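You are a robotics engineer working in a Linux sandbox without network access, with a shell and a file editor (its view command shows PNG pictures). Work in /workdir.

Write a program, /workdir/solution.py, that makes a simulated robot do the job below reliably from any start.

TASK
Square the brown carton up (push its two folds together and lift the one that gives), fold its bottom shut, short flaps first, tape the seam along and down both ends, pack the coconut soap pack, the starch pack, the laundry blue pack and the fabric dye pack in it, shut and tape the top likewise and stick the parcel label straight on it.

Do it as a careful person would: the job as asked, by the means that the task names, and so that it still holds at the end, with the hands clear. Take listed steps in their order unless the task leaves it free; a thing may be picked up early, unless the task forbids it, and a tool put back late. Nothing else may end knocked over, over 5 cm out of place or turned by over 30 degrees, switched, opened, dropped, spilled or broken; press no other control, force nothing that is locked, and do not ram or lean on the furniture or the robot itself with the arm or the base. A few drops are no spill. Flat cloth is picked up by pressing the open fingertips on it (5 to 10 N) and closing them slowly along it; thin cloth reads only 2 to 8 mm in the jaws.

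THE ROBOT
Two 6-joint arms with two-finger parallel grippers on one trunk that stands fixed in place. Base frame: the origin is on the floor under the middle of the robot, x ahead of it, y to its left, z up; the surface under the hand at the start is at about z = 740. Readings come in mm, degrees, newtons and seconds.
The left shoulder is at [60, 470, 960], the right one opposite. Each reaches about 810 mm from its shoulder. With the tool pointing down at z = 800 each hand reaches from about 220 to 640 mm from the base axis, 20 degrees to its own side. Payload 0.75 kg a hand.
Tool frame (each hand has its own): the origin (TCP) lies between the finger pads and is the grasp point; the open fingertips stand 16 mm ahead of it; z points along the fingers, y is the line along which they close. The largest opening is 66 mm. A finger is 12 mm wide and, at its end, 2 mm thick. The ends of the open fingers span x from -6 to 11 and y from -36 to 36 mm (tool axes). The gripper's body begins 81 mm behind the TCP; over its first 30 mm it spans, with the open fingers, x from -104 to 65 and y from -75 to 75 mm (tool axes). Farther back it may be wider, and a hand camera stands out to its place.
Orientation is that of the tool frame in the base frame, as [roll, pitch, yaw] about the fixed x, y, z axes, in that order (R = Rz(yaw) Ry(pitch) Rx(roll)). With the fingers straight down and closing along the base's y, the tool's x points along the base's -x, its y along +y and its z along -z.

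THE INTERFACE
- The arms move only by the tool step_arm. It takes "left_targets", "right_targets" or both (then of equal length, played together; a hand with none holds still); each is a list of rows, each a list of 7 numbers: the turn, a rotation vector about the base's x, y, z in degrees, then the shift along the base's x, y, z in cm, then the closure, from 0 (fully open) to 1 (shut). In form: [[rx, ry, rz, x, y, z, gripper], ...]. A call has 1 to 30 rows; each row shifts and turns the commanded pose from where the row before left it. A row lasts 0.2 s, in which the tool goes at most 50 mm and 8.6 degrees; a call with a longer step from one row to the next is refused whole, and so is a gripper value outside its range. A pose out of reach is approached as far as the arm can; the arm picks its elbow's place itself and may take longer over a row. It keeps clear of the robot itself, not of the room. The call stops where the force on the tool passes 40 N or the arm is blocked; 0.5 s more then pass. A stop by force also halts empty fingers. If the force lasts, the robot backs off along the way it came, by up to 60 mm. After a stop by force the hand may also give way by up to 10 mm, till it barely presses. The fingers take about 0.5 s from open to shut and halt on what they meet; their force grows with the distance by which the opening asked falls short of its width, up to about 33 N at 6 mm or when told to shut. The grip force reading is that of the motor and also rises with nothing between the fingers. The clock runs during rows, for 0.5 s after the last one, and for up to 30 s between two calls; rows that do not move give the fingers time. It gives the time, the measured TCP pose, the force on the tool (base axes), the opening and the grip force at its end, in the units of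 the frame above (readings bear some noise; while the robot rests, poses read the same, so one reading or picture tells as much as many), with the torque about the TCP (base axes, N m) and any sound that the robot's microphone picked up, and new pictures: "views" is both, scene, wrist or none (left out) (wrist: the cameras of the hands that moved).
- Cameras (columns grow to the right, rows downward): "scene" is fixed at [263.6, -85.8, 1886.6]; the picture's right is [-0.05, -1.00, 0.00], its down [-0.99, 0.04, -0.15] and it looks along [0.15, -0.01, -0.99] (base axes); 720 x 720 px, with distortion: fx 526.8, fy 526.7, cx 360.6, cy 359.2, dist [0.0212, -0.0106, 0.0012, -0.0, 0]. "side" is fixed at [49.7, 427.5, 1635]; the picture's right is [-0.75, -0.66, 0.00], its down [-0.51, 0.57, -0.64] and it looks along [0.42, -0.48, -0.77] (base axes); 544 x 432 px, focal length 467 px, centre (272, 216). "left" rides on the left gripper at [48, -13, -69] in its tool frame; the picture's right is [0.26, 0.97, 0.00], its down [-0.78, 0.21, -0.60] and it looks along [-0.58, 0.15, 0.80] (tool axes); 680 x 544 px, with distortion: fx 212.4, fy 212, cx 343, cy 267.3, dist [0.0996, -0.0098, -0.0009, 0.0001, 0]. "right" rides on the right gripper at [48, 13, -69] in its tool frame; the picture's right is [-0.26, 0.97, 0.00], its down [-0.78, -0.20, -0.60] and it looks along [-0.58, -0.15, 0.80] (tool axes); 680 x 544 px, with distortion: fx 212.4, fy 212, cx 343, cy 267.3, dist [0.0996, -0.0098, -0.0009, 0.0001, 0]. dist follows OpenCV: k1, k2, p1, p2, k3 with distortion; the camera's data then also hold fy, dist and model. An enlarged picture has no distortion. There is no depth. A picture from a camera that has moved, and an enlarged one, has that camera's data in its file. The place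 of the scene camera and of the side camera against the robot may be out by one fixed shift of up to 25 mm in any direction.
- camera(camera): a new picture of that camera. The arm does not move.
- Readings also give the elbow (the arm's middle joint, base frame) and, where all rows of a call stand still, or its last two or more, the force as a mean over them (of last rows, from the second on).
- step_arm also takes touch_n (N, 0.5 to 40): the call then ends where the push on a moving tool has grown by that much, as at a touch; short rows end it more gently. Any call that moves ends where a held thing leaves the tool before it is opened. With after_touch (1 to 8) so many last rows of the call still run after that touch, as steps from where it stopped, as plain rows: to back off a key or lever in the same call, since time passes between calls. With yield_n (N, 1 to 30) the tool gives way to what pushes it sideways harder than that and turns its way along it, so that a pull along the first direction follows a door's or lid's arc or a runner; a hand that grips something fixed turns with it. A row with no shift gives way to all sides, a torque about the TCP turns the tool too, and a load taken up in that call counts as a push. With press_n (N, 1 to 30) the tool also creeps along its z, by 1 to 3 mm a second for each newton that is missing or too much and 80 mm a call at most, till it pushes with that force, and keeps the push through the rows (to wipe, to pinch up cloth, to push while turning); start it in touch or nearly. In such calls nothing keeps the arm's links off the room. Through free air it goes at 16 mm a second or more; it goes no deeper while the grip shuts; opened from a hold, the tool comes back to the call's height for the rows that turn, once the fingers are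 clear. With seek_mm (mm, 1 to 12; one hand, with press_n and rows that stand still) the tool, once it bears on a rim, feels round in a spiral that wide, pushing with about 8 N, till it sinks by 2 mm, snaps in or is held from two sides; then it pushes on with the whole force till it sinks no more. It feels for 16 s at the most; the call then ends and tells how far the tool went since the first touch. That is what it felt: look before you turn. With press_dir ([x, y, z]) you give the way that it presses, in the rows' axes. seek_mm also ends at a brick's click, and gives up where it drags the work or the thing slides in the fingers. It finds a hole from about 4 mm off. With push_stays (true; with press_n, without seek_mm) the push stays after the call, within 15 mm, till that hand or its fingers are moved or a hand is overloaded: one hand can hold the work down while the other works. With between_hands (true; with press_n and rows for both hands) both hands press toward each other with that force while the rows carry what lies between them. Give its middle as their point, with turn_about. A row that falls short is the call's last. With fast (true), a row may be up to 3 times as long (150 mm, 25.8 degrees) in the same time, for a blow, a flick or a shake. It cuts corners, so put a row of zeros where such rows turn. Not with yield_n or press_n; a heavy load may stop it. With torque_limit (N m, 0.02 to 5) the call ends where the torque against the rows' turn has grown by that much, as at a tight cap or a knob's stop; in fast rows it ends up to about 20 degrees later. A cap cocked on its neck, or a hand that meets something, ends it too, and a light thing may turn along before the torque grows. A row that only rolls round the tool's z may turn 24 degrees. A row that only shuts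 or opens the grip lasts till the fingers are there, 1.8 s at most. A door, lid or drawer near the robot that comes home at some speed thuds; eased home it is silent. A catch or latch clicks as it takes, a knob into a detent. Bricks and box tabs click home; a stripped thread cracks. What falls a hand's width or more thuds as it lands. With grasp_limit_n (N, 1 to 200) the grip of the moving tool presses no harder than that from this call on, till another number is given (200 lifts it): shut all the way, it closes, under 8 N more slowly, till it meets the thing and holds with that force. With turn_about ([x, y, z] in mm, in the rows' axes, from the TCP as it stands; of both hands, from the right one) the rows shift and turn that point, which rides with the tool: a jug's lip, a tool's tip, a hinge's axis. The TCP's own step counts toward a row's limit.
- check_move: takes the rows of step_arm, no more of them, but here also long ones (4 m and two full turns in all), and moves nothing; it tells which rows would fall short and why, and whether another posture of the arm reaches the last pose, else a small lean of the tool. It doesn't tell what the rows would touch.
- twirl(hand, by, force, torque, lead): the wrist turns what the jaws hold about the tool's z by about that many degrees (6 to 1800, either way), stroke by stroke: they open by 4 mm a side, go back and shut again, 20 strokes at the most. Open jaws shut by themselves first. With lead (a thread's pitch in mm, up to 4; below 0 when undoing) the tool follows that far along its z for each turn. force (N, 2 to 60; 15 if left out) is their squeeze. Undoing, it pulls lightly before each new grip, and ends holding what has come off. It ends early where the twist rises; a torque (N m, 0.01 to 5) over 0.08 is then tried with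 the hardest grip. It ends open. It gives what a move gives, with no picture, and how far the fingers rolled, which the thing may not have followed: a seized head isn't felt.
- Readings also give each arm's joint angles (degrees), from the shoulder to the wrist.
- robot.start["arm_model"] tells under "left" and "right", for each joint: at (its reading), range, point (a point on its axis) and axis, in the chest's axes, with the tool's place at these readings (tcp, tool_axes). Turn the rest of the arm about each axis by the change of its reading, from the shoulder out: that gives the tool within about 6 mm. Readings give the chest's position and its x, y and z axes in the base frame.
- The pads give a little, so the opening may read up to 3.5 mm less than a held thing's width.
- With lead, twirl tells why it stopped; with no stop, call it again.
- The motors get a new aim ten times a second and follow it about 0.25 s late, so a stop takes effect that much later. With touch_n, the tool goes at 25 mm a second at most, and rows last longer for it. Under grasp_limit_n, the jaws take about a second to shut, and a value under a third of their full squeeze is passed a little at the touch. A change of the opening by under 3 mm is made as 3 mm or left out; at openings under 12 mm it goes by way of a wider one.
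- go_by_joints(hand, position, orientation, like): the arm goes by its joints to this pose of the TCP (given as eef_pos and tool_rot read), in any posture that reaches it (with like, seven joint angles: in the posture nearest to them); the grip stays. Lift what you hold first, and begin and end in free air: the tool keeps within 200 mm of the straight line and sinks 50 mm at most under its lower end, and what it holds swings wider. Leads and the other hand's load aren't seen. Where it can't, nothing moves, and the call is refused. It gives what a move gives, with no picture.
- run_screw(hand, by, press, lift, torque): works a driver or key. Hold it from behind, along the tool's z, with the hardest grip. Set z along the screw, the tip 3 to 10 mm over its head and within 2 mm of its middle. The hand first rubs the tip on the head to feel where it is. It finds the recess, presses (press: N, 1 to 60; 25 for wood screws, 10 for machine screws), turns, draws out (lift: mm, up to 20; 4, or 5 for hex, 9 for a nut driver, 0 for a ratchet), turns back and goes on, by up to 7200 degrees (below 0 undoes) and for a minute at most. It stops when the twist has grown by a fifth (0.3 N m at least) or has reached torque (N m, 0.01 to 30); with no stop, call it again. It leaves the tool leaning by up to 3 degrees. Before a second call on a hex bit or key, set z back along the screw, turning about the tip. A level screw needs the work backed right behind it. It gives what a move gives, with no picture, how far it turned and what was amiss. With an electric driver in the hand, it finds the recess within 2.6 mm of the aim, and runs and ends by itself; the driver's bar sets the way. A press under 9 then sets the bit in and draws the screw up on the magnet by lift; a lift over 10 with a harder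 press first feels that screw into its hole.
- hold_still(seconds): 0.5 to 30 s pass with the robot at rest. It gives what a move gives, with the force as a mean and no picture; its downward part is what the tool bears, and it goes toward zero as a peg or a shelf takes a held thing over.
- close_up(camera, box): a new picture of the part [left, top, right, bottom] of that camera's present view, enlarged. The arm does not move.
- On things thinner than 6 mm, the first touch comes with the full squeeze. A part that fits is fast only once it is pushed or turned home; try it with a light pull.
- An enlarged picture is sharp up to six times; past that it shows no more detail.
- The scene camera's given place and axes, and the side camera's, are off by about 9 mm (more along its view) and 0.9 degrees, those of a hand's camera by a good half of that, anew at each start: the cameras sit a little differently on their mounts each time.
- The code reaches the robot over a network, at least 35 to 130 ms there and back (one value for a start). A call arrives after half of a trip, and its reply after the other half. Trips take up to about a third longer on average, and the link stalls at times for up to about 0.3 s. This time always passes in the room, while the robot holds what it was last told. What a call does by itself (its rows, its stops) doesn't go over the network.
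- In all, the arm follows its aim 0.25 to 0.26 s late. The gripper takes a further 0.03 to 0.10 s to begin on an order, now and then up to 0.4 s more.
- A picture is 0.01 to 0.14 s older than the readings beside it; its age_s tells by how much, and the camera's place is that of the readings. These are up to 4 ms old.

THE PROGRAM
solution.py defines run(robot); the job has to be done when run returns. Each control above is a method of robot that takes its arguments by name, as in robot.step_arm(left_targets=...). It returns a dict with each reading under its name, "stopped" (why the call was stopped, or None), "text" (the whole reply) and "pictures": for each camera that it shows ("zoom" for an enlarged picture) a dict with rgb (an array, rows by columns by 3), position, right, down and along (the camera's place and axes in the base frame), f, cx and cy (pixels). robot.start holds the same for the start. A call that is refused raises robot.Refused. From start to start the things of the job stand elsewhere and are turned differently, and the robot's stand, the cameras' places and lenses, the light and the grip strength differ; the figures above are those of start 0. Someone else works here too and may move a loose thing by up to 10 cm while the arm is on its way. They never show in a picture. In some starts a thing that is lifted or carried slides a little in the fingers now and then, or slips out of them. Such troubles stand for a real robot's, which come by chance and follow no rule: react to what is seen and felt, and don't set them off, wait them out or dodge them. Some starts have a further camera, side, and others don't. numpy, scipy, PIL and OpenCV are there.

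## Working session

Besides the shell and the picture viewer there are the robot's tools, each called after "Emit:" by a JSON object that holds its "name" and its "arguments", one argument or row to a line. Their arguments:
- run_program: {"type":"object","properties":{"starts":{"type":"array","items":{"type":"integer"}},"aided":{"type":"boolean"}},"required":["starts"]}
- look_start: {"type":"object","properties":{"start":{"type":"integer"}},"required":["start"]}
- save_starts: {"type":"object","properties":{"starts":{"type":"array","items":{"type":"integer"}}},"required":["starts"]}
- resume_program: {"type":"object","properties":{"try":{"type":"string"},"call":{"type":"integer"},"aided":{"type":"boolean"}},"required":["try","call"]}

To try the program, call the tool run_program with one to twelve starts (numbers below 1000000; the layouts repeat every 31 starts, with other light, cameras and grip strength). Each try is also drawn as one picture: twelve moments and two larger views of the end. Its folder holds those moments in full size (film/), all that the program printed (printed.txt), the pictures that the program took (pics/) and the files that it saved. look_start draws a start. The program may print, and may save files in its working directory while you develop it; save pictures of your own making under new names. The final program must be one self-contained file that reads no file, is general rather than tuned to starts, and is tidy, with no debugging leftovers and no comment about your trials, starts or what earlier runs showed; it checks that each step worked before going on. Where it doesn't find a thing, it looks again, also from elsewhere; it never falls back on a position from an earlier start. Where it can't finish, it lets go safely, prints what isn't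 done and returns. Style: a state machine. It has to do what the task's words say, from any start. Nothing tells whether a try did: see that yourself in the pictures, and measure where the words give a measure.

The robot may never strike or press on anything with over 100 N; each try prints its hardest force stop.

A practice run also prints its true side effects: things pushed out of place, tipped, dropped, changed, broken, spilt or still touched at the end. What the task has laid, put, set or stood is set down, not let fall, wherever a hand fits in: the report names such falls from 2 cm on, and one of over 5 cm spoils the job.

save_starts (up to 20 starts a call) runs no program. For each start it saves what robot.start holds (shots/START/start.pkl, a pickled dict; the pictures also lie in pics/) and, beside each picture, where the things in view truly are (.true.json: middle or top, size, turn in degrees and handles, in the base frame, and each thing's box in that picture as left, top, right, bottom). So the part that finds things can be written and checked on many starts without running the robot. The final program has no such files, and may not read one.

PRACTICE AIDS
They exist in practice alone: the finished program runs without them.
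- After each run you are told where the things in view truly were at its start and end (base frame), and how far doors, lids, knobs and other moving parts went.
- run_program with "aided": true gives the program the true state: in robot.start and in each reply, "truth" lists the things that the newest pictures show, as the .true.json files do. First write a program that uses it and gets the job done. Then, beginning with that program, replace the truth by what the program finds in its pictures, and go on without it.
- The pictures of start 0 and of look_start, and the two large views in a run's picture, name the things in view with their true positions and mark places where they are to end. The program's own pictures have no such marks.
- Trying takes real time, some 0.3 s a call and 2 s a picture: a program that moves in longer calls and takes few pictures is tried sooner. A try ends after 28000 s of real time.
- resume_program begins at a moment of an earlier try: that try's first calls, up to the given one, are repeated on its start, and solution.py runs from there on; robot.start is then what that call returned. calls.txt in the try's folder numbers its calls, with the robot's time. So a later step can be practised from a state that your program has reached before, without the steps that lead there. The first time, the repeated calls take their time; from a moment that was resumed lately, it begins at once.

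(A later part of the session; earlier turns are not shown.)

```bash
cd /workdir; wc -l src/*.py dev/*.py; cat src/a_motion.py
```

```text
   363 src/a_motion.py
   412 src/d_job.py
    56 dev/cal1.py
    27 dev/cal2.py
    25 dev/cal3.py
    29 dev/cal4.py
    89 dev/dry.py
    11 dev/e1.py
    21 dev/e10.py
    24 dev/e11.py
    15 dev/e12.py
    12 dev/e13.py
    15 dev/e2.py
    19 dev/e3.py
    19 dev/e4.py
    21 dev/e5.py
    16 dev/e6.py
    58 dev/e7.py
    48 dev/e8.py
    14 dev/e9.py
    34 dev/fake.py
    22 dev/fr.py
    19 dev/fr2.py
    15 dev/fr3.py
    13 dev/grid.py
   130 dev/lib0.py
   195 dev/lib1.py
    21 dev/rect.py
    13 dev/room.py
   117 dev/shim.py
   123 dev/steps.py
    29 dev/stiff.py
    10 dev/t.py
     2 dev/x1.py
    17 dev/x2.py
  2054 total
"""Squares up a flat carton, tapes its bottom, packs it, tapes its top and labels it.

Lengths are in mm, angles in degrees, forces in newtons, all in the base frame unless said otherwise.
"""
from collections import namedtuple

import cv2
import numpy as np
from scipy.optimize import least_squares
from scipy.spatial.transform import Rotation

TABLE = 740.0
X, Y, Z = np.eye(3)
ZERO = np.zeros(3)


class Trouble(Exception):
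    """A step did not go as it should."""


class Blocked(Trouble):
    """A motion was stopped by force or fell short."""


# ------------------------------------------------------------------ geometry

def vec(*values):
    return np.array(values, float)


def unit(v):
    return np.asarray(v, float) / np.linalg.norm(v)


def sin(a):
    return np.sin(np.radians(a))


def cos(a):
    return np.cos(np.radians(a))


def tan(a):
    return np.tan(np.radians(a))


def atan2(y, x):
    return np.degrees(np.arctan2(y, x))


def wrap(a, period=360):
    return (a + period / 2) % period - period / 2


def turn(rotvec):
    return Rotation.from_rotvec(rotvec, degrees=True).as_matrix()


def turn_between(a, b):
    """The rotation vector that takes the axes a to the axes b."""
    return Rotation.from_matrix(b @ a.T).as_rotvec(degrees=True)


def yaw(a):
    c, s = cos(a), sin(a)
    return np.array([[c, -s, 0], [s, c, 0], [0, 0, 1]])


def pitch(a):
    c, s = cos(a), sin(a)
    return np.array([[c, 0, s], [0, 1, 0], [-s, 0, c]])


def axes(z, y):
    """Tool axes with the fingers along z, closing as nearly along y as they can."""
    z = unit(z)
    y = unit(y - z * (y @ z))
    return np.stack([np.cross(y, z), y, z], 1)


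def leaning(y, *leans):
    """Tool axes that point down and close along y, with the wrist leant by each (direction, angle)."""
    return axes(-Z - sum(d * tan(a) for d, a in leans), y)


class Place:
    """A level frame on the table: u runs along a thing, n across it."""

    def __init__(self, x, y, heading):
        self.centre = vec(x, y, TABLE)
        self.heading = heading
        self.u, self.n = yaw(heading).T[:2]

    def at(self, u=0.0, n=0.0, z=0.0):
        return self.centre + self.u * u + self.n * n + Z * z

    def local(self, p):
        d = p - self.centre
        return vec(d @ self.u, d @ self.n, d[2])


# ------------------------------------------------------------------ the arms

HANDS = ("left", "right")
SIDE = {"left": -1, "right": 1}
SHOULDER = {"left": vec(60, 470, 960), "right": vec(60, -470, 960)}
UPPER_ARM, FOREARM, HAND, ELBOW_KINK = 305.94, 300.0, 199.7, 11.31
LOWEST, HIGHEST = vec(-172, -102, 4, -172, -103, -172), vec(172, 68, 176, 172, 124, 172)
STICTION = vec(0.2, 1.1, 0.5, 0.22, 0.23, 0.28)     # how far each joint stays behind its command
GIVE = vec(0.37, 0.27, 0.14, 0.59, 0.14, 2.1)       # how far each joint yields to one N m
FINGERTIPS = vec(0, 0, 16)
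FULL_OPENING = 66.0

Way = namedtuple("Way", "p R grip push", defaults=(None,) * 4)
Way.__doc__ = "A waypoint: the working point, tool axes, closure and force to exert; None keeps the last."


def links(hand, q):
    """The elbow, the wrist, the tool's axes and the six joint axes at the joint angles q."""
    s = SIDE[hand]
    trunk = yaw(s * q[0])
    forearm = trunk @ pitch(q[1] + q[2])
    rolled = forearm @ yaw(s * q[3])
    R = rolled @ pitch(q[4]) @ yaw(s * q[5])
    elbow = SHOULDER[hand] + (trunk @ pitch(q[1] + ELBOW_KINK))[:, 2] * UPPER_ARM
    wrist = elbow + forearm[:, 2] * FOREARM
    return elbow, wrist, R, (s * Z, trunk[:, 1], trunk[:, 1], s * forearm[:, 2], rolled[:, 1], s * R[:, 2])


def forward(hand, q):
    _, wrist, R, _ = links(hand, q)
    return wrist + R[:, 2] * HAND, R


def inverse(hand, p, R):
    """The joint angles (elbow up, wrist bent forward) of a TCP pose, or None where it is too far."""
    s = SIDE[hand]
    w = p - R[:, 2] * HAND - SHOULDER[hand]
    d = np.linalg.norm(w)
    if d > UPPER_ARM + FOREARM - 2:
        return None
    base = atan2(w[1], w[0])
    raised = np.degrees(np.arccos((UPPER_ARM ** 2 + d * d - FOREARM ** 2) / (2 * UPPER_ARM * d)))
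    bent = np.degrees(np.arccos((d * d - UPPER_ARM ** 2 - FOREARM ** 2) / (2 * UPPER_ARM * FOREARM)))
    shoulder = atan2(np.hypot(w[0], w[1]), w[2]) - raised - ELBOW_KINK
    elbow = bent + ELBOW_KINK
    M = (yaw(base) @ pitch(shoulder + elbow)).T @ R
    return vec(s * base, shoulder, elbow, s * atan2(M[1, 2], M[0, 2]),
               np.degrees(np.arccos(np.clip(M[2, 2], -1, 1))), s * atan2(M[2, 1], -M[2, 0]))


def sag(hand, q):
    """How far the joints sink under the arm's own weight."""
    _, _, R, axis = links(hand, q)
    moment, out = np.cross(R[:, 2], -Z), sin(q[1] + q[2])
    return vec(0, 1.2 * sin(q[1] + ELBOW_KINK) + 0.55 * out, 0.4 * out,
               0.55 * moment @ axis[3], 0.15 * moment @ axis[4], 0)


def strain(hand, q, force, point):
    """How far the joints' commands must lead for a point of the tool to exert a force."""
    elbow, wrist, R, axis = links(hand, q)
    p = wrist + R @ (point + Z * HAND)
    pivots = (SHOULDER[hand], SHOULDER[hand], elbow, wrist, wrist, wrist)
    return GIVE * vec(*[np.cross(p - o, force) @ a for o, a in zip(pivots, axis)]) / 1000


class Arm:
    """One arm's calibration, its load and what it was last told."""

    def __init__(self, hand):
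        self.hand = hand
        self.offset, self.shift = np.zeros(6), ZERO     # true pose = forward(reading + offset) + shift
        self.mount = np.zeros(6)                        # the hand camera's turn and shift on its mount
        self.point = FINGERTIPS                         # the working point, in the tool's frame
        self.weight, self.weight_at = 0.0, ZERO
        self.grip, self.push = 0.0, ZERO
        self.command = self.aim = None
        self.lag, self.trim = np.zeros(6), np.zeros(6)

    def pose(self, q):
        p, R = forward(self.hand, q + self.offset)
        return p + self.shift + R @ self.point, R

    def solve(self, p, R):
        """The joint readings that put the working point at p, or None where the arm can't."""
        q = inverse(self.hand, p - self.shift - R @ self.point, R)
        if q is None or np.any(q - self.offset < LOWEST) or np.any(q - self.offset > HIGHEST):
            return None
        return q - self.offset

    def leeway(self, ways):
        """How far the arm stays from its limits along these waypoints; below zero where it can't follow them."""
        path = [inverse(self.hand, way.p - self.shift - way.R @ self.point, way.R) for way in ways]
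        if any(q is None for q in path):
            return -100.0
        path = np.array(path) - self.offset
        if len(path) > 1 and np.abs(np.diff(path, axis=0)).max() > 100:
            return -100.0
        return min((path - LOWEST).min(), (HIGHEST - path).min(), path[:, 2].min() - 18, path[:, 4].min() - 8)

    def lead(self, q, lag, push):
        """The TCP pose to command so that the soft joints come to rest at q."""
        load = strain(self.hand, q, push, self.point) + strain(self.hand, q, Z * self.weight, self.weight_at)
        return forward(self.hand, q - sag(self.hand, q) + STICTION * lag + self.trim + load)

    def restart(self, command, q):
        self.command, self.aim, self.push = command, q, ZERO
        self.lag, self.trim = np.clip(sag(self.hand, q) / STICTION, -1, 1), np.zeros(6)


class Body:
    """Moves the two arms in true coordinates, allowing for their sag, friction and give."""

    def __init__(self, robot):
        self.robot = robot
        self.reading = robot.start
        self.arms = {hand: Arm(hand) for hand in HANDS}
        self.sounds = []

    def call(self, control, **arguments):
        try:
            reply = getattr(self.robot, control)(**arguments)
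        except self.robot.Refused as refusal:
            raise Trouble(f"{control} was refused: {refusal}") from refusal
        if "left_eef_pos" in reply:
            self.reading = reply
        if reply.get("heard"):
            self.sounds += str(reply["heard"]).split(", ")
        return reply

    def joints(self, hand):
        return np.array(self.reading[hand + "_joint angles"], float)[[0, 1, 3, 4, 5, 6]]

    def pose(self, hand):
        return self.arms[hand].pose(self.joints(hand))

    def aim(self, hand):
        return self.arms[hand].pose(self.arms[hand].aim)

    def miss(self, hand):
        """Where the working point is, less where it should be."""
        return self.pose(hand)[0] - self.aim(hand)[0]

    def opening(self, hand):
        return self.reading[hand + "_grip_width"]

    def choose(self, options, plan, enough=6):
        """The first option whose waypoints the hands follow with ease, or else the easiest."""
        def ease(option):
            return min(enough, *[self.arms[hand].leeway(ways) for hand, ways in plan(option).items()])
        return max(options, key=ease)

    def wait(self, seconds):
        self.call("hold_still", seconds=seconds)

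    def take_over(self, hand, p, R):
        """Brings an arm to a pose by the robot's own planner, which fixes its commanded pose."""
        angles = Rotation.from_matrix(R).as_euler("xyz", degrees=True)
        self.call("go_by_joints", hand=hand, position=p.tolist(), orientation=angles.tolist())
        self.arms[hand].restart((p, R), self.joints(hand))

    def grip(self, hand, closure, **options):
        """Shuts or opens the fingers with the arm at rest; gives the opening reached."""
        self.arms[hand].grip = closure
        self.call("step_arm", **{hand + "_targets": [[0, 0, 0, 0, 0, 0, closure]] * 2}, **options)
        return self.opening(hand)

    def move(self, ways, step=25, twist=6):
        """Straight moves through waypoints, the hands in time with each other; step is mm a row."""
        legs = {}
        for hand, way in ways.items():
            arm = self.arms[hand]
            legs[hand] = [Way(*self.aim(hand), arm.grip, arm.push)]
            for given in ([way] if isinstance(way, Way) else way):
                legs[hand].append(Way(*[old if new is None else new for old, new in zip(legs[hand][-1], given)]))
        paths = {hand: [] for hand in legs}
        for i in range(1, max(map(len, legs.values()))):
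            pairs = {hand: (leg[min(i - 1, len(leg) - 1)], leg[min(i, len(leg) - 1)]) for hand, leg in legs.items()}
            rows = max(max(np.linalg.norm(b.p - a.p) / step, np.linalg.norm(turn_between(a.R, b.R)) / twist,
                           np.linalg.norm(b.push - a.push) / 4) for a, b in pairs.values())
            rows = max(1, int(np.ceil(rows - 1e-6)))
            for hand, (a, b) in pairs.items():
                for k in np.arange(1, rows + 1) / rows:
                    q = self.arms[hand].solve(a.p + (b.p - a.p) * k, turn(turn_between(a.R, b.R) * k) @ a.R)
                    last = paths[hand][-1][0] if paths[hand] else self.arms[hand].aim
                    if q is None or np.abs(q - last).max() > 60:
                        raise Trouble(f"the {hand} arm can't go straight to {b.p.round()}")
                    paths[hand].append((q, b.grip, a.push + (b.push - a.push) * k))
        self.play(paths)

    def swing(self, ways, step=42, twist=7.5):
        """Moves through free air with the joints turning evenly."""
        ends = {hand: self.arms[hand].solve(way.p, way.R) for hand, way in ways.items()}
        for hand, q in ends.items():
            if q is None:
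                raise Trouble(f"the {hand} arm can't reach {ways[hand].p.round()}")
        rows = 1
        for hand, q in ends.items():
            poses = [forward(hand, k) for k in np.linspace(self.arms[hand].aim, q, 11)]
            for (p, R), (p2, R2) in zip(poses, poses[1:]):
                rows = max(rows, 10 * np.linalg.norm(p2 - p) / step, 10 * np.linalg.norm(turn_between(R, R2)) / twist)
        paths = {}
        for hand, q in ends.items():
            arm = self.arms[hand]
            grip = arm.grip if ways[hand].grip is None else ways[hand].grip
            paths[hand] = [(k, grip, ZERO) for k in np.linspace(arm.aim, q, int(np.ceil(rows)) + 1)[1:]]
        self.play(paths)

    def settle(self, *hands, within=1.5, tries=3):
        """Trims the commands of free hands until they stand where they should."""
        for _ in range(tries):
            astray = [hand for hand in hands if np.linalg.norm(self.miss(hand)) > within]
            if not astray:
                return
            for hand in astray:
                arm = self.arms[hand]
                error = arm.aim - self.joints(hand)
                wrong, onward = np.abs(error) > 0.1, np.sign(error) == np.sign(arm.lag)
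                arm.trim = np.clip(arm.trim + error * wrong * np.where(onward, 0.9, 0.5), -0.7, 0.7)
                lag = np.sign(error) * np.where(onward, np.maximum(np.abs(arm.lag), 0.8), 0.5)
                arm.lag = np.where(wrong, lag, arm.lag)
            self.play({hand: [(self.arms[hand].aim, self.arms[hand].grip, self.arms[hand].push)] for hand in astray})

    def play(self, paths):
        """Sends paths of (joint angles, closure, force) to the robot as rows."""
        states = {}
        for hand, path in paths.items():
            arm = self.arms[hand]
            states[hand] = [(arm.command, arm.aim, arm.lag, arm.grip, arm.push)]
            for q, grip, push in path:
                _, last, lag, _, _ = states[hand][-1]
                lag = np.clip(lag + (q - last) / 0.15, -1, 1)
                states[hand].append((arm.lead(q, lag, push), q, lag, grip, push))
        rows, after = {hand: [] for hand in paths}, {hand: [] for hand in paths}
        for i in range(1, len(next(iter(states.values())))):
            steps = {hand: (s[i][0][0] - s[i - 1][0][0], turn_between(s[i - 1][0][1], s[i][0][1]))
                     for hand, s in states.items()}
            parts = 1 + int(max(max(np.linalg.norm(d) / 49, np.linalg.norm(r) / 8.5) for d, r in steps.values()))
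            for hand, (shift, rotvec) in steps.items():
                (p, R), q = states[hand][i - 1][:2]
                _, q2, lag, grip, push = states[hand][i]
                for k in np.arange(1, parts + 1) / parts:
                    rows[hand].append([float(v) for v in (*rotvec / parts, *shift / parts / 10, grip)])
                    after[hand].append(((p + shift * k, turn(rotvec * k) @ R), q + (q2 - q) * k, lag, grip, push))
        for i in range(0, len(next(iter(rows.values()))), 30):
            reply = self.call("step_arm", **{hand + "_targets": rows[hand][i:i + 30] for hand in rows})
            short = any("out of reach" in key for key in reply)
            for hand in rows:
                arm = self.arms[hand]
                arm.command, arm.aim, arm.lag, arm.grip, arm.push = after[hand][i:i + 30][-1]
            if reply["stopped"] or short:
                for hand in rows:
                    self.regain(hand, after[hand][i:i + 30], "now the measured" in str(reply["stopped"]))
                raise Blocked(reply["stopped"] or "a pose was out of reach")

    def regain(self, hand, planned, reset):
        """Works out the commanded pose after a call that ended early."""
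        p = vec(*self.reading[hand + "_eef_pos"])
        R = Rotation.from_euler("xyz", self.reading[hand + "_tool_rot"], degrees=True).as_matrix()
        q = self.joints(hand)
        nearest = min(planned, key=lambda state: np.abs(state[1] - q).sum())
        self.arms[hand].restart((p, R) if reset else nearest[0], q)
```

```bash
cd /workdir; cat src/d_job.py
```

```text
# ------------------------------------------------------------------ the job

LENGTH, WIDTH, CARD, FLAP = 220.0, 150.0, 3.5, 76.0     # the carton between its creases, its card, a flap
END_WALL = LENGTH / 2 + CARD
SEAM_HEIGHT = {"bottom": 179.0, "top": 105.5}           # of the shut flaps, with that face of the carton up
STATION_BY, STATIONS = (-60, 150), ((390, 385), (-62, 2), (-43, -32))
GUN_LEAN, GUN_ANGLE = 15.0, 35.0                        # of the fingers toward the nose: picking up, and in use
GUN_WEIGHT, GUN_NOSE, ROLLER_RADIUS = 4.5, 191.0, 12.0
GUN_GRIP = vec(55.5, 0, -9)                             # from the handle's middle: along, to the left, up
GUN_ROLLER, GUN_BALANCE = vec(235, -33, 0), vec(110, 10, 0)
ROLLING = END_WALL + ROLLER_RADIUS                      # where the roller's middle is on an end wall
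FLOOR, PACK_BITE = 7.5, 16.0
PACKS = {                                               # size, place in the carton, lean of the hand that puts it there
    "coconut soap pack": ((95, 52, 36), (52, -35), 25),
    "starch pack": ((90, 50, 34), (52, 35), 25),
    "laundry blue pack": ((70, 46, 30), (-48, -35), -6),
    "fabric dye pack": ((80, 48, 28), (-48, 35), -6),
}


class Job:
    """The steps of the job; each is a state of the machine and gives the next one."""

    def __init__(self, body, eyes):
        self.body, self.eyes = body, eyes
        self.face = "bottom"
        self.carton = self.station = self.gun_ways = self.gun_axes = None
        self.packed = []

    def park(self, *hands):
        self.body.swing({hand: Way(vec(330, -400 * SIDE[hand], 1060), leaning(Y)) for hand in hands})

    def nudge(self, shifts, step=15):
        self.body.move({hand: Way(self.body.aim(hand)[0] + shift, push=ZERO) for hand, shift in shifts.items()}, step)

    # ---- squaring

    def square(self):
        body = self.body
        K = self.eyes.flat_carton()
        body.arms["right"].point = vec(-6, 0, 16)
        self.station = Place(*[np.interp(K.centre[1], STATION_BY, values) for values in STATIONS])
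        near = back = rest = floor = 0.0

        def post(u, z, lean=29):
            return Way(K.at(u, near, z), turn(K.u * back) @ leaning(-K.u, (-K.u, lean)), 1.0)

        def lifter(u, z, lean=10):
            return Way(K.at(u, near, z), leaning(-K.n, (K.u, lean)), 0.8)

        def arc(angle, inside):
            r = WIDTH - inside
            return lifter(110 + r * cos(angle), floor + CARD + r * sin(angle), np.interp(angle, [20, 60], [10, 20]))

        def guard(angle):
            height = np.interp(angle, [68, 78, 88, 100], [0, 16, 34, 58])
            return post(-114 + height / tan(angle), rest + height, np.interp(angle, [68, 78, 88, 100], [29, 35, 42, 48]))

        def trial(option):
            nonlocal near, back
            near, back = option
            return {"left": [post(-119, 90), post(-119, 0), guard(100)],
                    "right": [lifter(269, 90), lifter(269, 0), arc(100, 4)]}

        near, back = body.choose([(0, 0), (-30, 0), (0, -15), (-35, 10), (-35, 20), (-35, 30)], trial)
        body.swing({"left": post(-119, 90), "right": lifter(269, 90)})
        body.move({"left": post(-119, 8), "right": lifter(269, 9)}, 12)
        body.move({"left": post(-119, -4), "right": lifter(269, -2)}, 4)
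        rest, floor = body.pose("left")[0][2] - TABLE + 0.5, body.pose("right")[0][2] - TABLE - 1
        z = floor + 7.5
        for _ in range(4):
            body.move({"left": post(-116, rest), "right": [lifter(268, z + 4), lifter(268, z), lifter(261, z)]}, 4)
            excess = body.pose("right")[0][2] - TABLE - floor - 8.3
            if abs(excess) < 1.3:
                break
            z -= 0.8 * excess
        body.move({"left": [post(-113, rest), post(-103, rest)], "right": [lifter(259, z), lifter(234, z)]}, 4)
        body.move({"right": lifter(229, z + 22)}, 4)
        body.move({"left": [post(u, rest) for u in (-104, -106, -108)],
                   "right": [arc(18, 24), arc(28, 15), arc(38, 9)]}, 6)
        body.move({"left": post(-110, rest), "right": [arc(a, 5) for a in (48, 58, 68)]}, 8)
        angles = (73, 78, 83, 88, 94, 100)
        body.move({"left": [guard(a) for a in angles], "right": [arc(a, 4) for a in angles]}, 6)
        self.nudge({hand: K.u * np.interp(K.centre[1], [-70, 130], [55, 130]) for hand in HANDS}, 10)
        held, start = body.aim("right")[0], body.aim("left")[0]

        def over(angle, up=0):
            return Way(held + K.u * 148 * (cos(angle) - cos(97)) + Z * (148 * (sin(angle) - sin(97)) + up))

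        body.move({"left": [Way(start - K.u * 30 + Z * 10), Way(start - K.u * 140 + Z * 160)],
                   "right": [over(103), over(109)]}, 14)
        body.move({"right": [over(a) for a in np.linspace(109, 139, 5)]}, 8)
        body.wait(3)
        body.move({"right": [over(a) for a in np.linspace(139, 85, 8)]}, 8)
        body.move({"right": [over(60, 15), over(40, 120)]}, 14)
        body.arms["right"].point = FINGERTIPS
        self.park(*HANDS)
        return self.stand_up

    def stand_up(self):
        body = self.body
        K, skew = self.eyes.lying_tube()
        S = self.station
        lying, standing = np.stack([K.u, K.n, Z], 1), np.stack([S.u, -Z, S.n], 1)

        def plan(option):
            slant, aside = option
            first = K.at(WIDTH * cos(skew) + aside, -90, 1.5 * CARD + WIDTH * sin(skew))
            last = S.at(aside, WIDTH / 2 + CARD / 2, 216)
            ways = []
            for k in np.linspace(0, 1, 13):
                p = first + (last - first) * k
                p[2] = TABLE + 216 * sin(90 * k) + 155 * cos(90 * k) + 28
                frame = turn(turn_between(lying, standing) * k) @ lying
                ways.append(Way(p, frame @ axes(vec(sin(slant), cos(slant), -tan(14 * (1 - k))), Z)))
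            R, back = ways[0].R, first - ways[0].R[:, 2] * 62
            return {"left": [Way(back + Z * 50, R, 0.25), Way(back - Z * 4, R), Way(first - Z * 2, R), *ways,
                             Way(last, ways[-1].R)]}

        ways = plan(body.choose([(20, 0), (14, 0), (7, 0), (24, -20), (26, -40), (30, -55)], plan))["left"]
        body.swing({"left": ways[0]})
        body.move({"left": ways[1:3]}, 14)
        body.settle("left")
        if body.grip("left", 1.0) > 7:
            raise Trouble("the flap is not in the fingers")
        body.move({"left": ways[3:-1]}, 18, 5)
        body.move({"left": ways[-1]}, 6)
        body.grip("left", 0.6)
        self.nudge({"left": -body.aim("left")[1][:, 2] * 80})
        self.park("left")
        return self.fold_short_flaps

    # ---- shutting a face

    def fold_short_flaps(self):
        body = self.body
        K = self.eyes.standing_carton(self.face, 0, 0)
        hinge = SEAM_HEIGHT[self.face] - 7
        slant = 20

        def fork(hand, angle, along, grip, off=0.0):
            out = K.u * SIDE[hand]
            lean = np.interp(angle, [90, 150], [20, 7])
            z = -Z - out * tan(lean) + K.n * tan(slant)
            R = axes(z, np.cross(K.n, z))
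            p = K.at(SIDE[hand] * LENGTH / 2, 23 + 0.6 * slant, hinge) + (Z * cos(angle) - out * sin(angle)) * along
            p = p + (out * cos(angle) + Z * sin(angle)) * (CARD + off + 3 * sin(angle))
            return Way(p + R[:, 1] * (1 - grip) * FULL_OPENING / 2 * np.sign(R[:, 1] @ -out), R, grip)

        def both(poses, step):
            body.move({hand: [fork(hand, *pose) for pose in poses] for hand in HANDS}, step)

        def trial(option):
            nonlocal slant
            slant = option
            return {hand: [fork(hand, 0, 88, 0.1, 25), fork(hand, 150, 56, 1.0)] for hand in HANDS}

        slant = body.choose((20, 24, 28, 32, 36), trial)
        body.swing({hand: fork(hand, 0, 88, 0.1, 25) for hand in HANDS})
        both([(0, 62, 0.1, 14)], 12)
        body.settle(*HANDS, within=2.5)
        both([(0, 62, 0.3), (10, 62, 0.3), (25, 61, 0.3), (45, 60, 0.3)], 5)
        both([(70, 58, 0.4), (90, 54, 0.4), (100, 48, 0.4)], 8)
        deepest = 150 if self.face == "bottom" else 146
        both([(100, 56, 1.0)] + [(a, 56, 1.0) for a in np.linspace(110, deepest, 4)], 7)
        body.wait(4)
        both([(a, 56, 1.0) for a in (125, 100, 70)] + [(30, 100, 1.0)], 14)
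        self.park(*HANDS)
        return self.fold_long_flaps

    def at_long_flap(self, K, hand, angle, along, off=0.0, push=0.0, lean=0.0):
        """A shut fingertip by a long flap folded in by angle: along it from its crease, and off its outer face."""
        out = -K.n * SIDE[hand]
        normal = out * cos(angle) + Z * sin(angle)
        aside = -SIDE[hand] * np.interp(abs(angle), [10, 55], [17, 0])
        p = K.at(aside, -SIDE[hand] * WIDTH / 2, SEAM_HEIGHT[self.face] - CARD)
        p = p + (Z * cos(angle) - out * sin(angle)) * along + normal * (CARD + off)
        return Way(p, leaning(K.n, (K.u * SIDE[hand], 36), (out, lean)), 1.0, -normal * push)

    def fold_long_flaps(self):
        body = self.body
        spread = 0 if self.face == "bottom" else -35
        K = self.eyes.standing_carton(self.face, 85, spread)

        def both(poses, step):
            body.move({hand: [self.at_long_flap(K, hand, *pose) for pose in poses] for hand in HANDS}, step)

        if self.face == "bottom":
            body.swing({hand: self.at_long_flap(K, hand, 0, 110, 28) for hand in HANDS})
            both([(0, 58, 24)], 14)
        else:
            body.swing({hand: self.at_long_flap(K, hand, 0, 110, 72, 0, 20) for hand in HANDS})
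            both([(0, 36, 68, 0, 20)], 14)
            both([(-35, 56, 16, 0, 20), (-20, 56, 14, 2, 14), (0, 56, 12, 2, 5)], 7)
        both([(0, 56, 9), (10, 56, 8, 3), (20, 56, 7, 6), (30, 56, 5, 8), (45, 56, 3, 9),
              (60, 55, 1, 10), (75, 54, 0, 12), (90, 54, 0, 14)], 5)
        body.wait(4)
        both([(75, 54, 0, 6), (55, 56, 0, 0), (25, 100, 0, 0)], 12)
        self.park(*HANDS)
        return self.fetch_gun

    def fetch_gun(self):
        """Grips the handle lightly and raises it, so that the gun swings in the jaws with its nose on the table."""
        body, arm = self.body, self.body.arms["right"]
        G = self.eyes.lying_gun()

        def plan(twist):
            H = Place(*G.at(*GUN_GRIP)[:2], G.heading + twist)
            ways = []
            for droop, lean in zip(np.linspace(0, GUN_ANGLE, 5), np.linspace(GUN_LEAN, 0, 5)):
                R = leaning(-H.n, (-H.u, lean))
                ways.append(Way(H.at(GUN_NOSE) + turn(H.n * droop) @ (Z * 20 - H.u * GUN_NOSE) + R[:, 2] * 16, R))
            return {"right": [Way(ways[0].p + Z * 120, ways[0].R), *ways, Way(ways[-1].p + Z * 110, R)]}

        self.gun_ways = above, flat, *raised, lifted = plan(body.choose(sorted(range(-16, 17), key=abs), plan, 1.5))["right"]
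        body.swing({"right": above._replace(grip=0.0)})
        body.move({"right": flat}, 15)
        body.settle("right")
        if not 17 < body.grip("right", 1.0, grasp_limit_n=12) < 26:
            raise Trouble("the tape gun's handle is not in the fingers")
        self.gun_axes = np.stack([vec(cos(GUN_ANGLE), 0, sin(GUN_ANGLE)), -Y, vec(sin(GUN_ANGLE), 0, -cos(GUN_ANGLE))], 1)
        arm.weight, arm.weight_at = GUN_WEIGHT * 0.75, ZERO
        body.move({"right": raised}, 10)
        body.grip("right", 1.0, grasp_limit_n=200)
        arm.weight, arm.weight_at = GUN_WEIGHT, self.gun_axes @ (GUN_BALANCE - GUN_GRIP)
        body.move({"right": lifted}, 14)
        arm.point = self.gun_axes @ (GUN_ROLLER - GUN_GRIP)
        return self.hold_flaps

    def roller(self, u, z, tilt, push=ZERO):
        """The roller's middle over the seam, z above the shut flaps, the handle tilted toward the far end."""
        K = self.carton
        R = turn(-K.n * tilt) @ np.stack([-Z, K.u, -K.n], 1) @ self.gun_axes.T
        return Way(K.at(u, 0, SEAM_HEIGHT[self.face] + z), R, None, push)

    def hold_flaps(self):
        body = self.body
        K = self.carton = self.eyes.standing_carton(self.face, 88, 53)
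        top = SEAM_HEIGHT[self.face]
        R = leaning(K.n, (-K.u, 45))
        body.swing({"left": Way(K.at(-40, 0, top + 100), R, 0.15)})
        body.move({"left": [Way(K.at(5, 0, top + 65)), Way(K.at(5, 0, top + 47))]}, 12)
        body.settle("left")
        body.move({"left": [Way(K.at(5, 0, top + 27), push=-Z * 8), Way(K.at(5, 0, top + 4), R, 0.5, -Z * 24)]}, 5)
        return self.start_tape

    def start_tape(self):
        body, K, roller = self.body, self.carton, self.roller
        body.swing({"right": roller(ROLLING + 45, 25, 0)})
        self.eyes.gun_in_hand(self)
        body.move({"right": [roller(ROLLING + 25, -20, -8), roller(ROLLING + 18, -66, -8)]}, 15)
        body.settle("right", within=2)
        body.sounds = []
        body.move({"right": [roller(ROLLING, -66, -8, -K.u * 8), roller(ROLLING, -10, -8, -K.u * 8)]}, 4)
        if "rip" not in body.sounds:
            raise Trouble("the tape did not take hold")
        return self.tape_seam

    def tape_seam(self):
        body, K, roller = self.body, self.carton, self.roller
        top = SEAM_HEIGHT[self.face]
        body.move({"right": [roller(ROLLING + 2, 20, 0), roller(104, 21, 8), roller(104, 12, 10, -Z * 14),
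                             roller(62, 12, 10, -Z * 14)]}, 8)
        R = leaning(K.n, (K.n, 42), (-K.u, 20))
        body.move({"left": [Way(K.at(5, 0, top + 4), push=ZERO), Way(K.at(-20, 10, top + 35), grip=1.0),
                            Way(K.at(-50, 58, top + 25), R)]}, 12)
        body.move({"left": [Way(K.at(-50, 58, top + 3)), Way(push=-Z * 22)]}, 6)
        body.move({"right": roller(-104, 12, 10, -Z * 14)}, 8)
        return self.cut_tape

    def cut_tape(self):
        """Carries the tape over the far edge, rolls it down the wall and tips the blade into it."""
        body, K, roller = self.body, self.carton, self.roller
        body.move({"right": [roller(-ROLLING - 10, 15, 20), roller(-ROLLING - 20, 0, 45),
                             roller(-ROLLING - 18, -22, 55)]}, 6, 5)
        body.sounds = []
        body.move({"right": roller(-ROLLING, -24, 55, K.u * 8)}, 4)
        body.move({"right": roller(-ROLLING, -46, 55, K.u * 8)}, 4)
        if "rip" not in body.sounds:
            raise Trouble("the tape did not stick to the far end")
        for depth, tilt in ((47, 47), (48, 41), (48, 36), (46, 31), (40, 26), (34, 20)):
            blade = max(0, 25 * cos(tilt) - 10 * sin(tilt) - ROLLER_RADIUS)
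            body.move({"right": roller(-ROLLING - blade, -depth, tilt, K.u * 7)}, 3, 3)
            if "snap" in body.sounds:
                break
        else:
            raise Trouble("the tape was not cut")
        body.move({"right": [roller(-ROLLING - 35, 5 - depth, tilt + 5), roller(-ROLLING - 45, 0, 25),
                             roller(-ROLLING - 20, 50, 5)]}, 14)
        self.nudge({"left": Z * 30})
        self.nudge({"left": Z * 60 + K.n * 30 - K.u * 40}, 25)
        self.park("left")
        return self.return_gun

    def return_gun(self):
        body, arm = self.body, self.body.arms["right"]
        above, flat, *raised, lifted = self.gun_ways
        body.move({"right": self.roller(ROLLING + 45, 40, 5)})
        arm.point = FINGERTIPS
        body.swing({"right": lifted})
        body.move({"right": raised[-1]}, 10)
        arm.weight = 0.0
        body.move({"right": [*raised[-2::-1], Way(flat.p - Z * 2, flat.R)]}, 10)
        body.grip("right", 0.2)
        body.move({"right": above}, 15)
        self.park("right")
        return self.turn_over if self.face == "bottom" else self.fetch_label

    # ---- turning it over and packing it

    def turn_over(self):
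        """Squeezes the carton by its long walls; the open left hand rolls it about the tip of the shut right hand."""
        body = self.body
        K, S = self.eyes.standing_carton("bottom", 90, 90), self.eyes.packing_place(self.station)
        balance, wall = 96, WIDTH / 2 + CARD

        def hold(P, z, lean, roll, gap=0.0, push=18):
            aim = -P.n * sin(lean) - Z * cos(lean)
            left = Way(P.at(0, wall + gap + 8.5 * cos(lean), z), axes(aim, turn(P.n * roll) @ -P.u), 0.45, -P.n * push)
            right = Way(P.at(0, -wall - gap - 4, z), leaning(P.n, (-P.n, 52), (P.u, 35)), 1.0, P.n * push)
            return left, right

        def both(poses, *pace):
            body.move(dict(zip(HANDS, map(list, zip(*poses)))), *pace)

        def rolled(way):
            return [hold(S, 205, 90, way * a) for a in (0, 60, 120, 180)]

        for arm in body.arms.values():
            arm.point = FINGERTIPS + X * 2.5
        way = body.choose((1, -1), lambda way: {"left": [pose[0] for pose in rolled(way)]})
        body.swing(dict(zip(HANDS, hold(K, 215, 60, 0, 30, 0))))
        both([hold(K, balance, 60, 0, 14, 0)], 15)
        body.settle(*HANDS)
        both([hold(K, balance, 60, 0, 0, 0), hold(K, balance, 60, 0)], 4)
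        both([hold(K, balance + 40, 60, 0), hold(K, 195, 70, 0), *rolled(way)], 12, 6)
        rest = SEAM_HEIGHT["bottom"] - balance
        both([hold(S, 150, 80, 180), hold(S, rest + 15, 66, 180)], 12, 5)
        both([hold(S, rest - 2, 66, 180), hold(S, rest - 2, 66, 180, 0, 0), hold(S, rest, 66, 180, 14, 0)], 4)
        both([hold(S, 215, 55, 180, 30, 0)], 15)
        for arm in body.arms.values():
            arm.point = FINGERTIPS
        self.face = "top"
        self.park(*HANDS)
        return self.spread_flaps

    def spread_flaps(self):
        """Bends the long flaps outward, to make room for the hand."""
        body = self.body
        K = self.eyes.standing_carton("top", 0, 0)

        def both(poses, step):
            body.move({hand: [self.at_long_flap(K, hand, *pose) for pose in poses] for hand in HANDS}, step)

        body.swing({hand: self.at_long_flap(K, hand, 0, 110, -30) for hand in HANDS})
        both([(0, 62, -24)], 14)
        body.settle(*HANDS, within=2.5)
        both([(0, 60, -11), (-10, 60, -10, -2), (-20, 60, -8, -3), (-35, 58, -6, -5), (-50, 58, -5, -6), (-65, 58, -4, -7)], 5)
        body.wait(3)
        both([(-45, 60, -6, -2), (-25, 62, -14), (-10, 115, -20)], 12)
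        self.park(*HANDS)
        return self.pack

    def pack(self):
        body = self.body
        name = next(name for name in PACKS if name not in self.packed)
        P, K = self.eyes.pack(name), self.eyes.standing_carton("top", 0, -35)
        (_, width, height), (u, n), lean = PACKS[name]

        def fetching(option):
            facing, more, roll = option
            F = Place(*P.centre[:2], P.heading + facing)
            R = turn(F.u * roll) @ leaning(F.n, (-F.u, lean + more))
            tip = F.at(0, 0, P.top - PACK_BITE)
            return {"left": [Way(tip + Z * 40 - R[:, 2] * 30, R, 0.0), Way(tip, R)]}

        options = [(facing, more, roll) for roll in (0, 8, -8, 16, -16) for more in (0, 8, -8, 14) for facing in (0, 180)]
        option = body.choose(options, fetching)
        above, at = fetching(option)["left"]
        body.swing({"left": Way(above.p + Z * 60 - P.toward * 40, above.R, 0.0)})
        body.move({"left": [above, at]}, 14)
        body.settle("left")
        if abs(body.grip("left", 1.0) - width) > 6:
            raise Trouble(f"the {name} is not in the fingers")
        body.move({"left": [above._replace(grip=None), Way(above.p + Z * 60 - P.toward * 40)]}, 14)

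        def inside(u, n, z, lean, roll=0):
            return Way(K.at(u, n, z), turn(K.u * roll) @ leaning(K.n, (-K.u, lean)))

        roll = 12 * np.sign(n)
        low = FLOOR + height - PACK_BITE + 10

        def placing(lean):
            return {"left": [inside(-40, 0, 240, 25), inside(-12, 0, 140, max(lean, 10)),
                             inside((u - 12) / 2, n / 3, 95, lean, roll / 3), inside(u, n * 0.85, low + 25, lean, roll)]}

        lean = body.choose([lean + more for more in (0, 4, 8, 12)], placing)
        entry = placing(lean)["left"]
        body.swing({"left": inside(-140, 40, 250, 25)})
        body.move({"left": entry[:2]}, 16)
        body.settle("left", within=2)
        body.move({"left": [*entry[2:], inside(u, n - 4 * np.sign(n), low, lean, roll)]}, 8)
        body.grip("left", 1 - (width + 8) / FULL_OPENING)
        body.move({"left": [*entry[::-1], inside(-140, 40, 250, 25)]}, 16)
        self.park("left")
        self.packed.append(name)
        return self.pack if len(self.packed) < len(PACKS) else self.fold_short_flaps

    def fetch_label(self):
        return None
```

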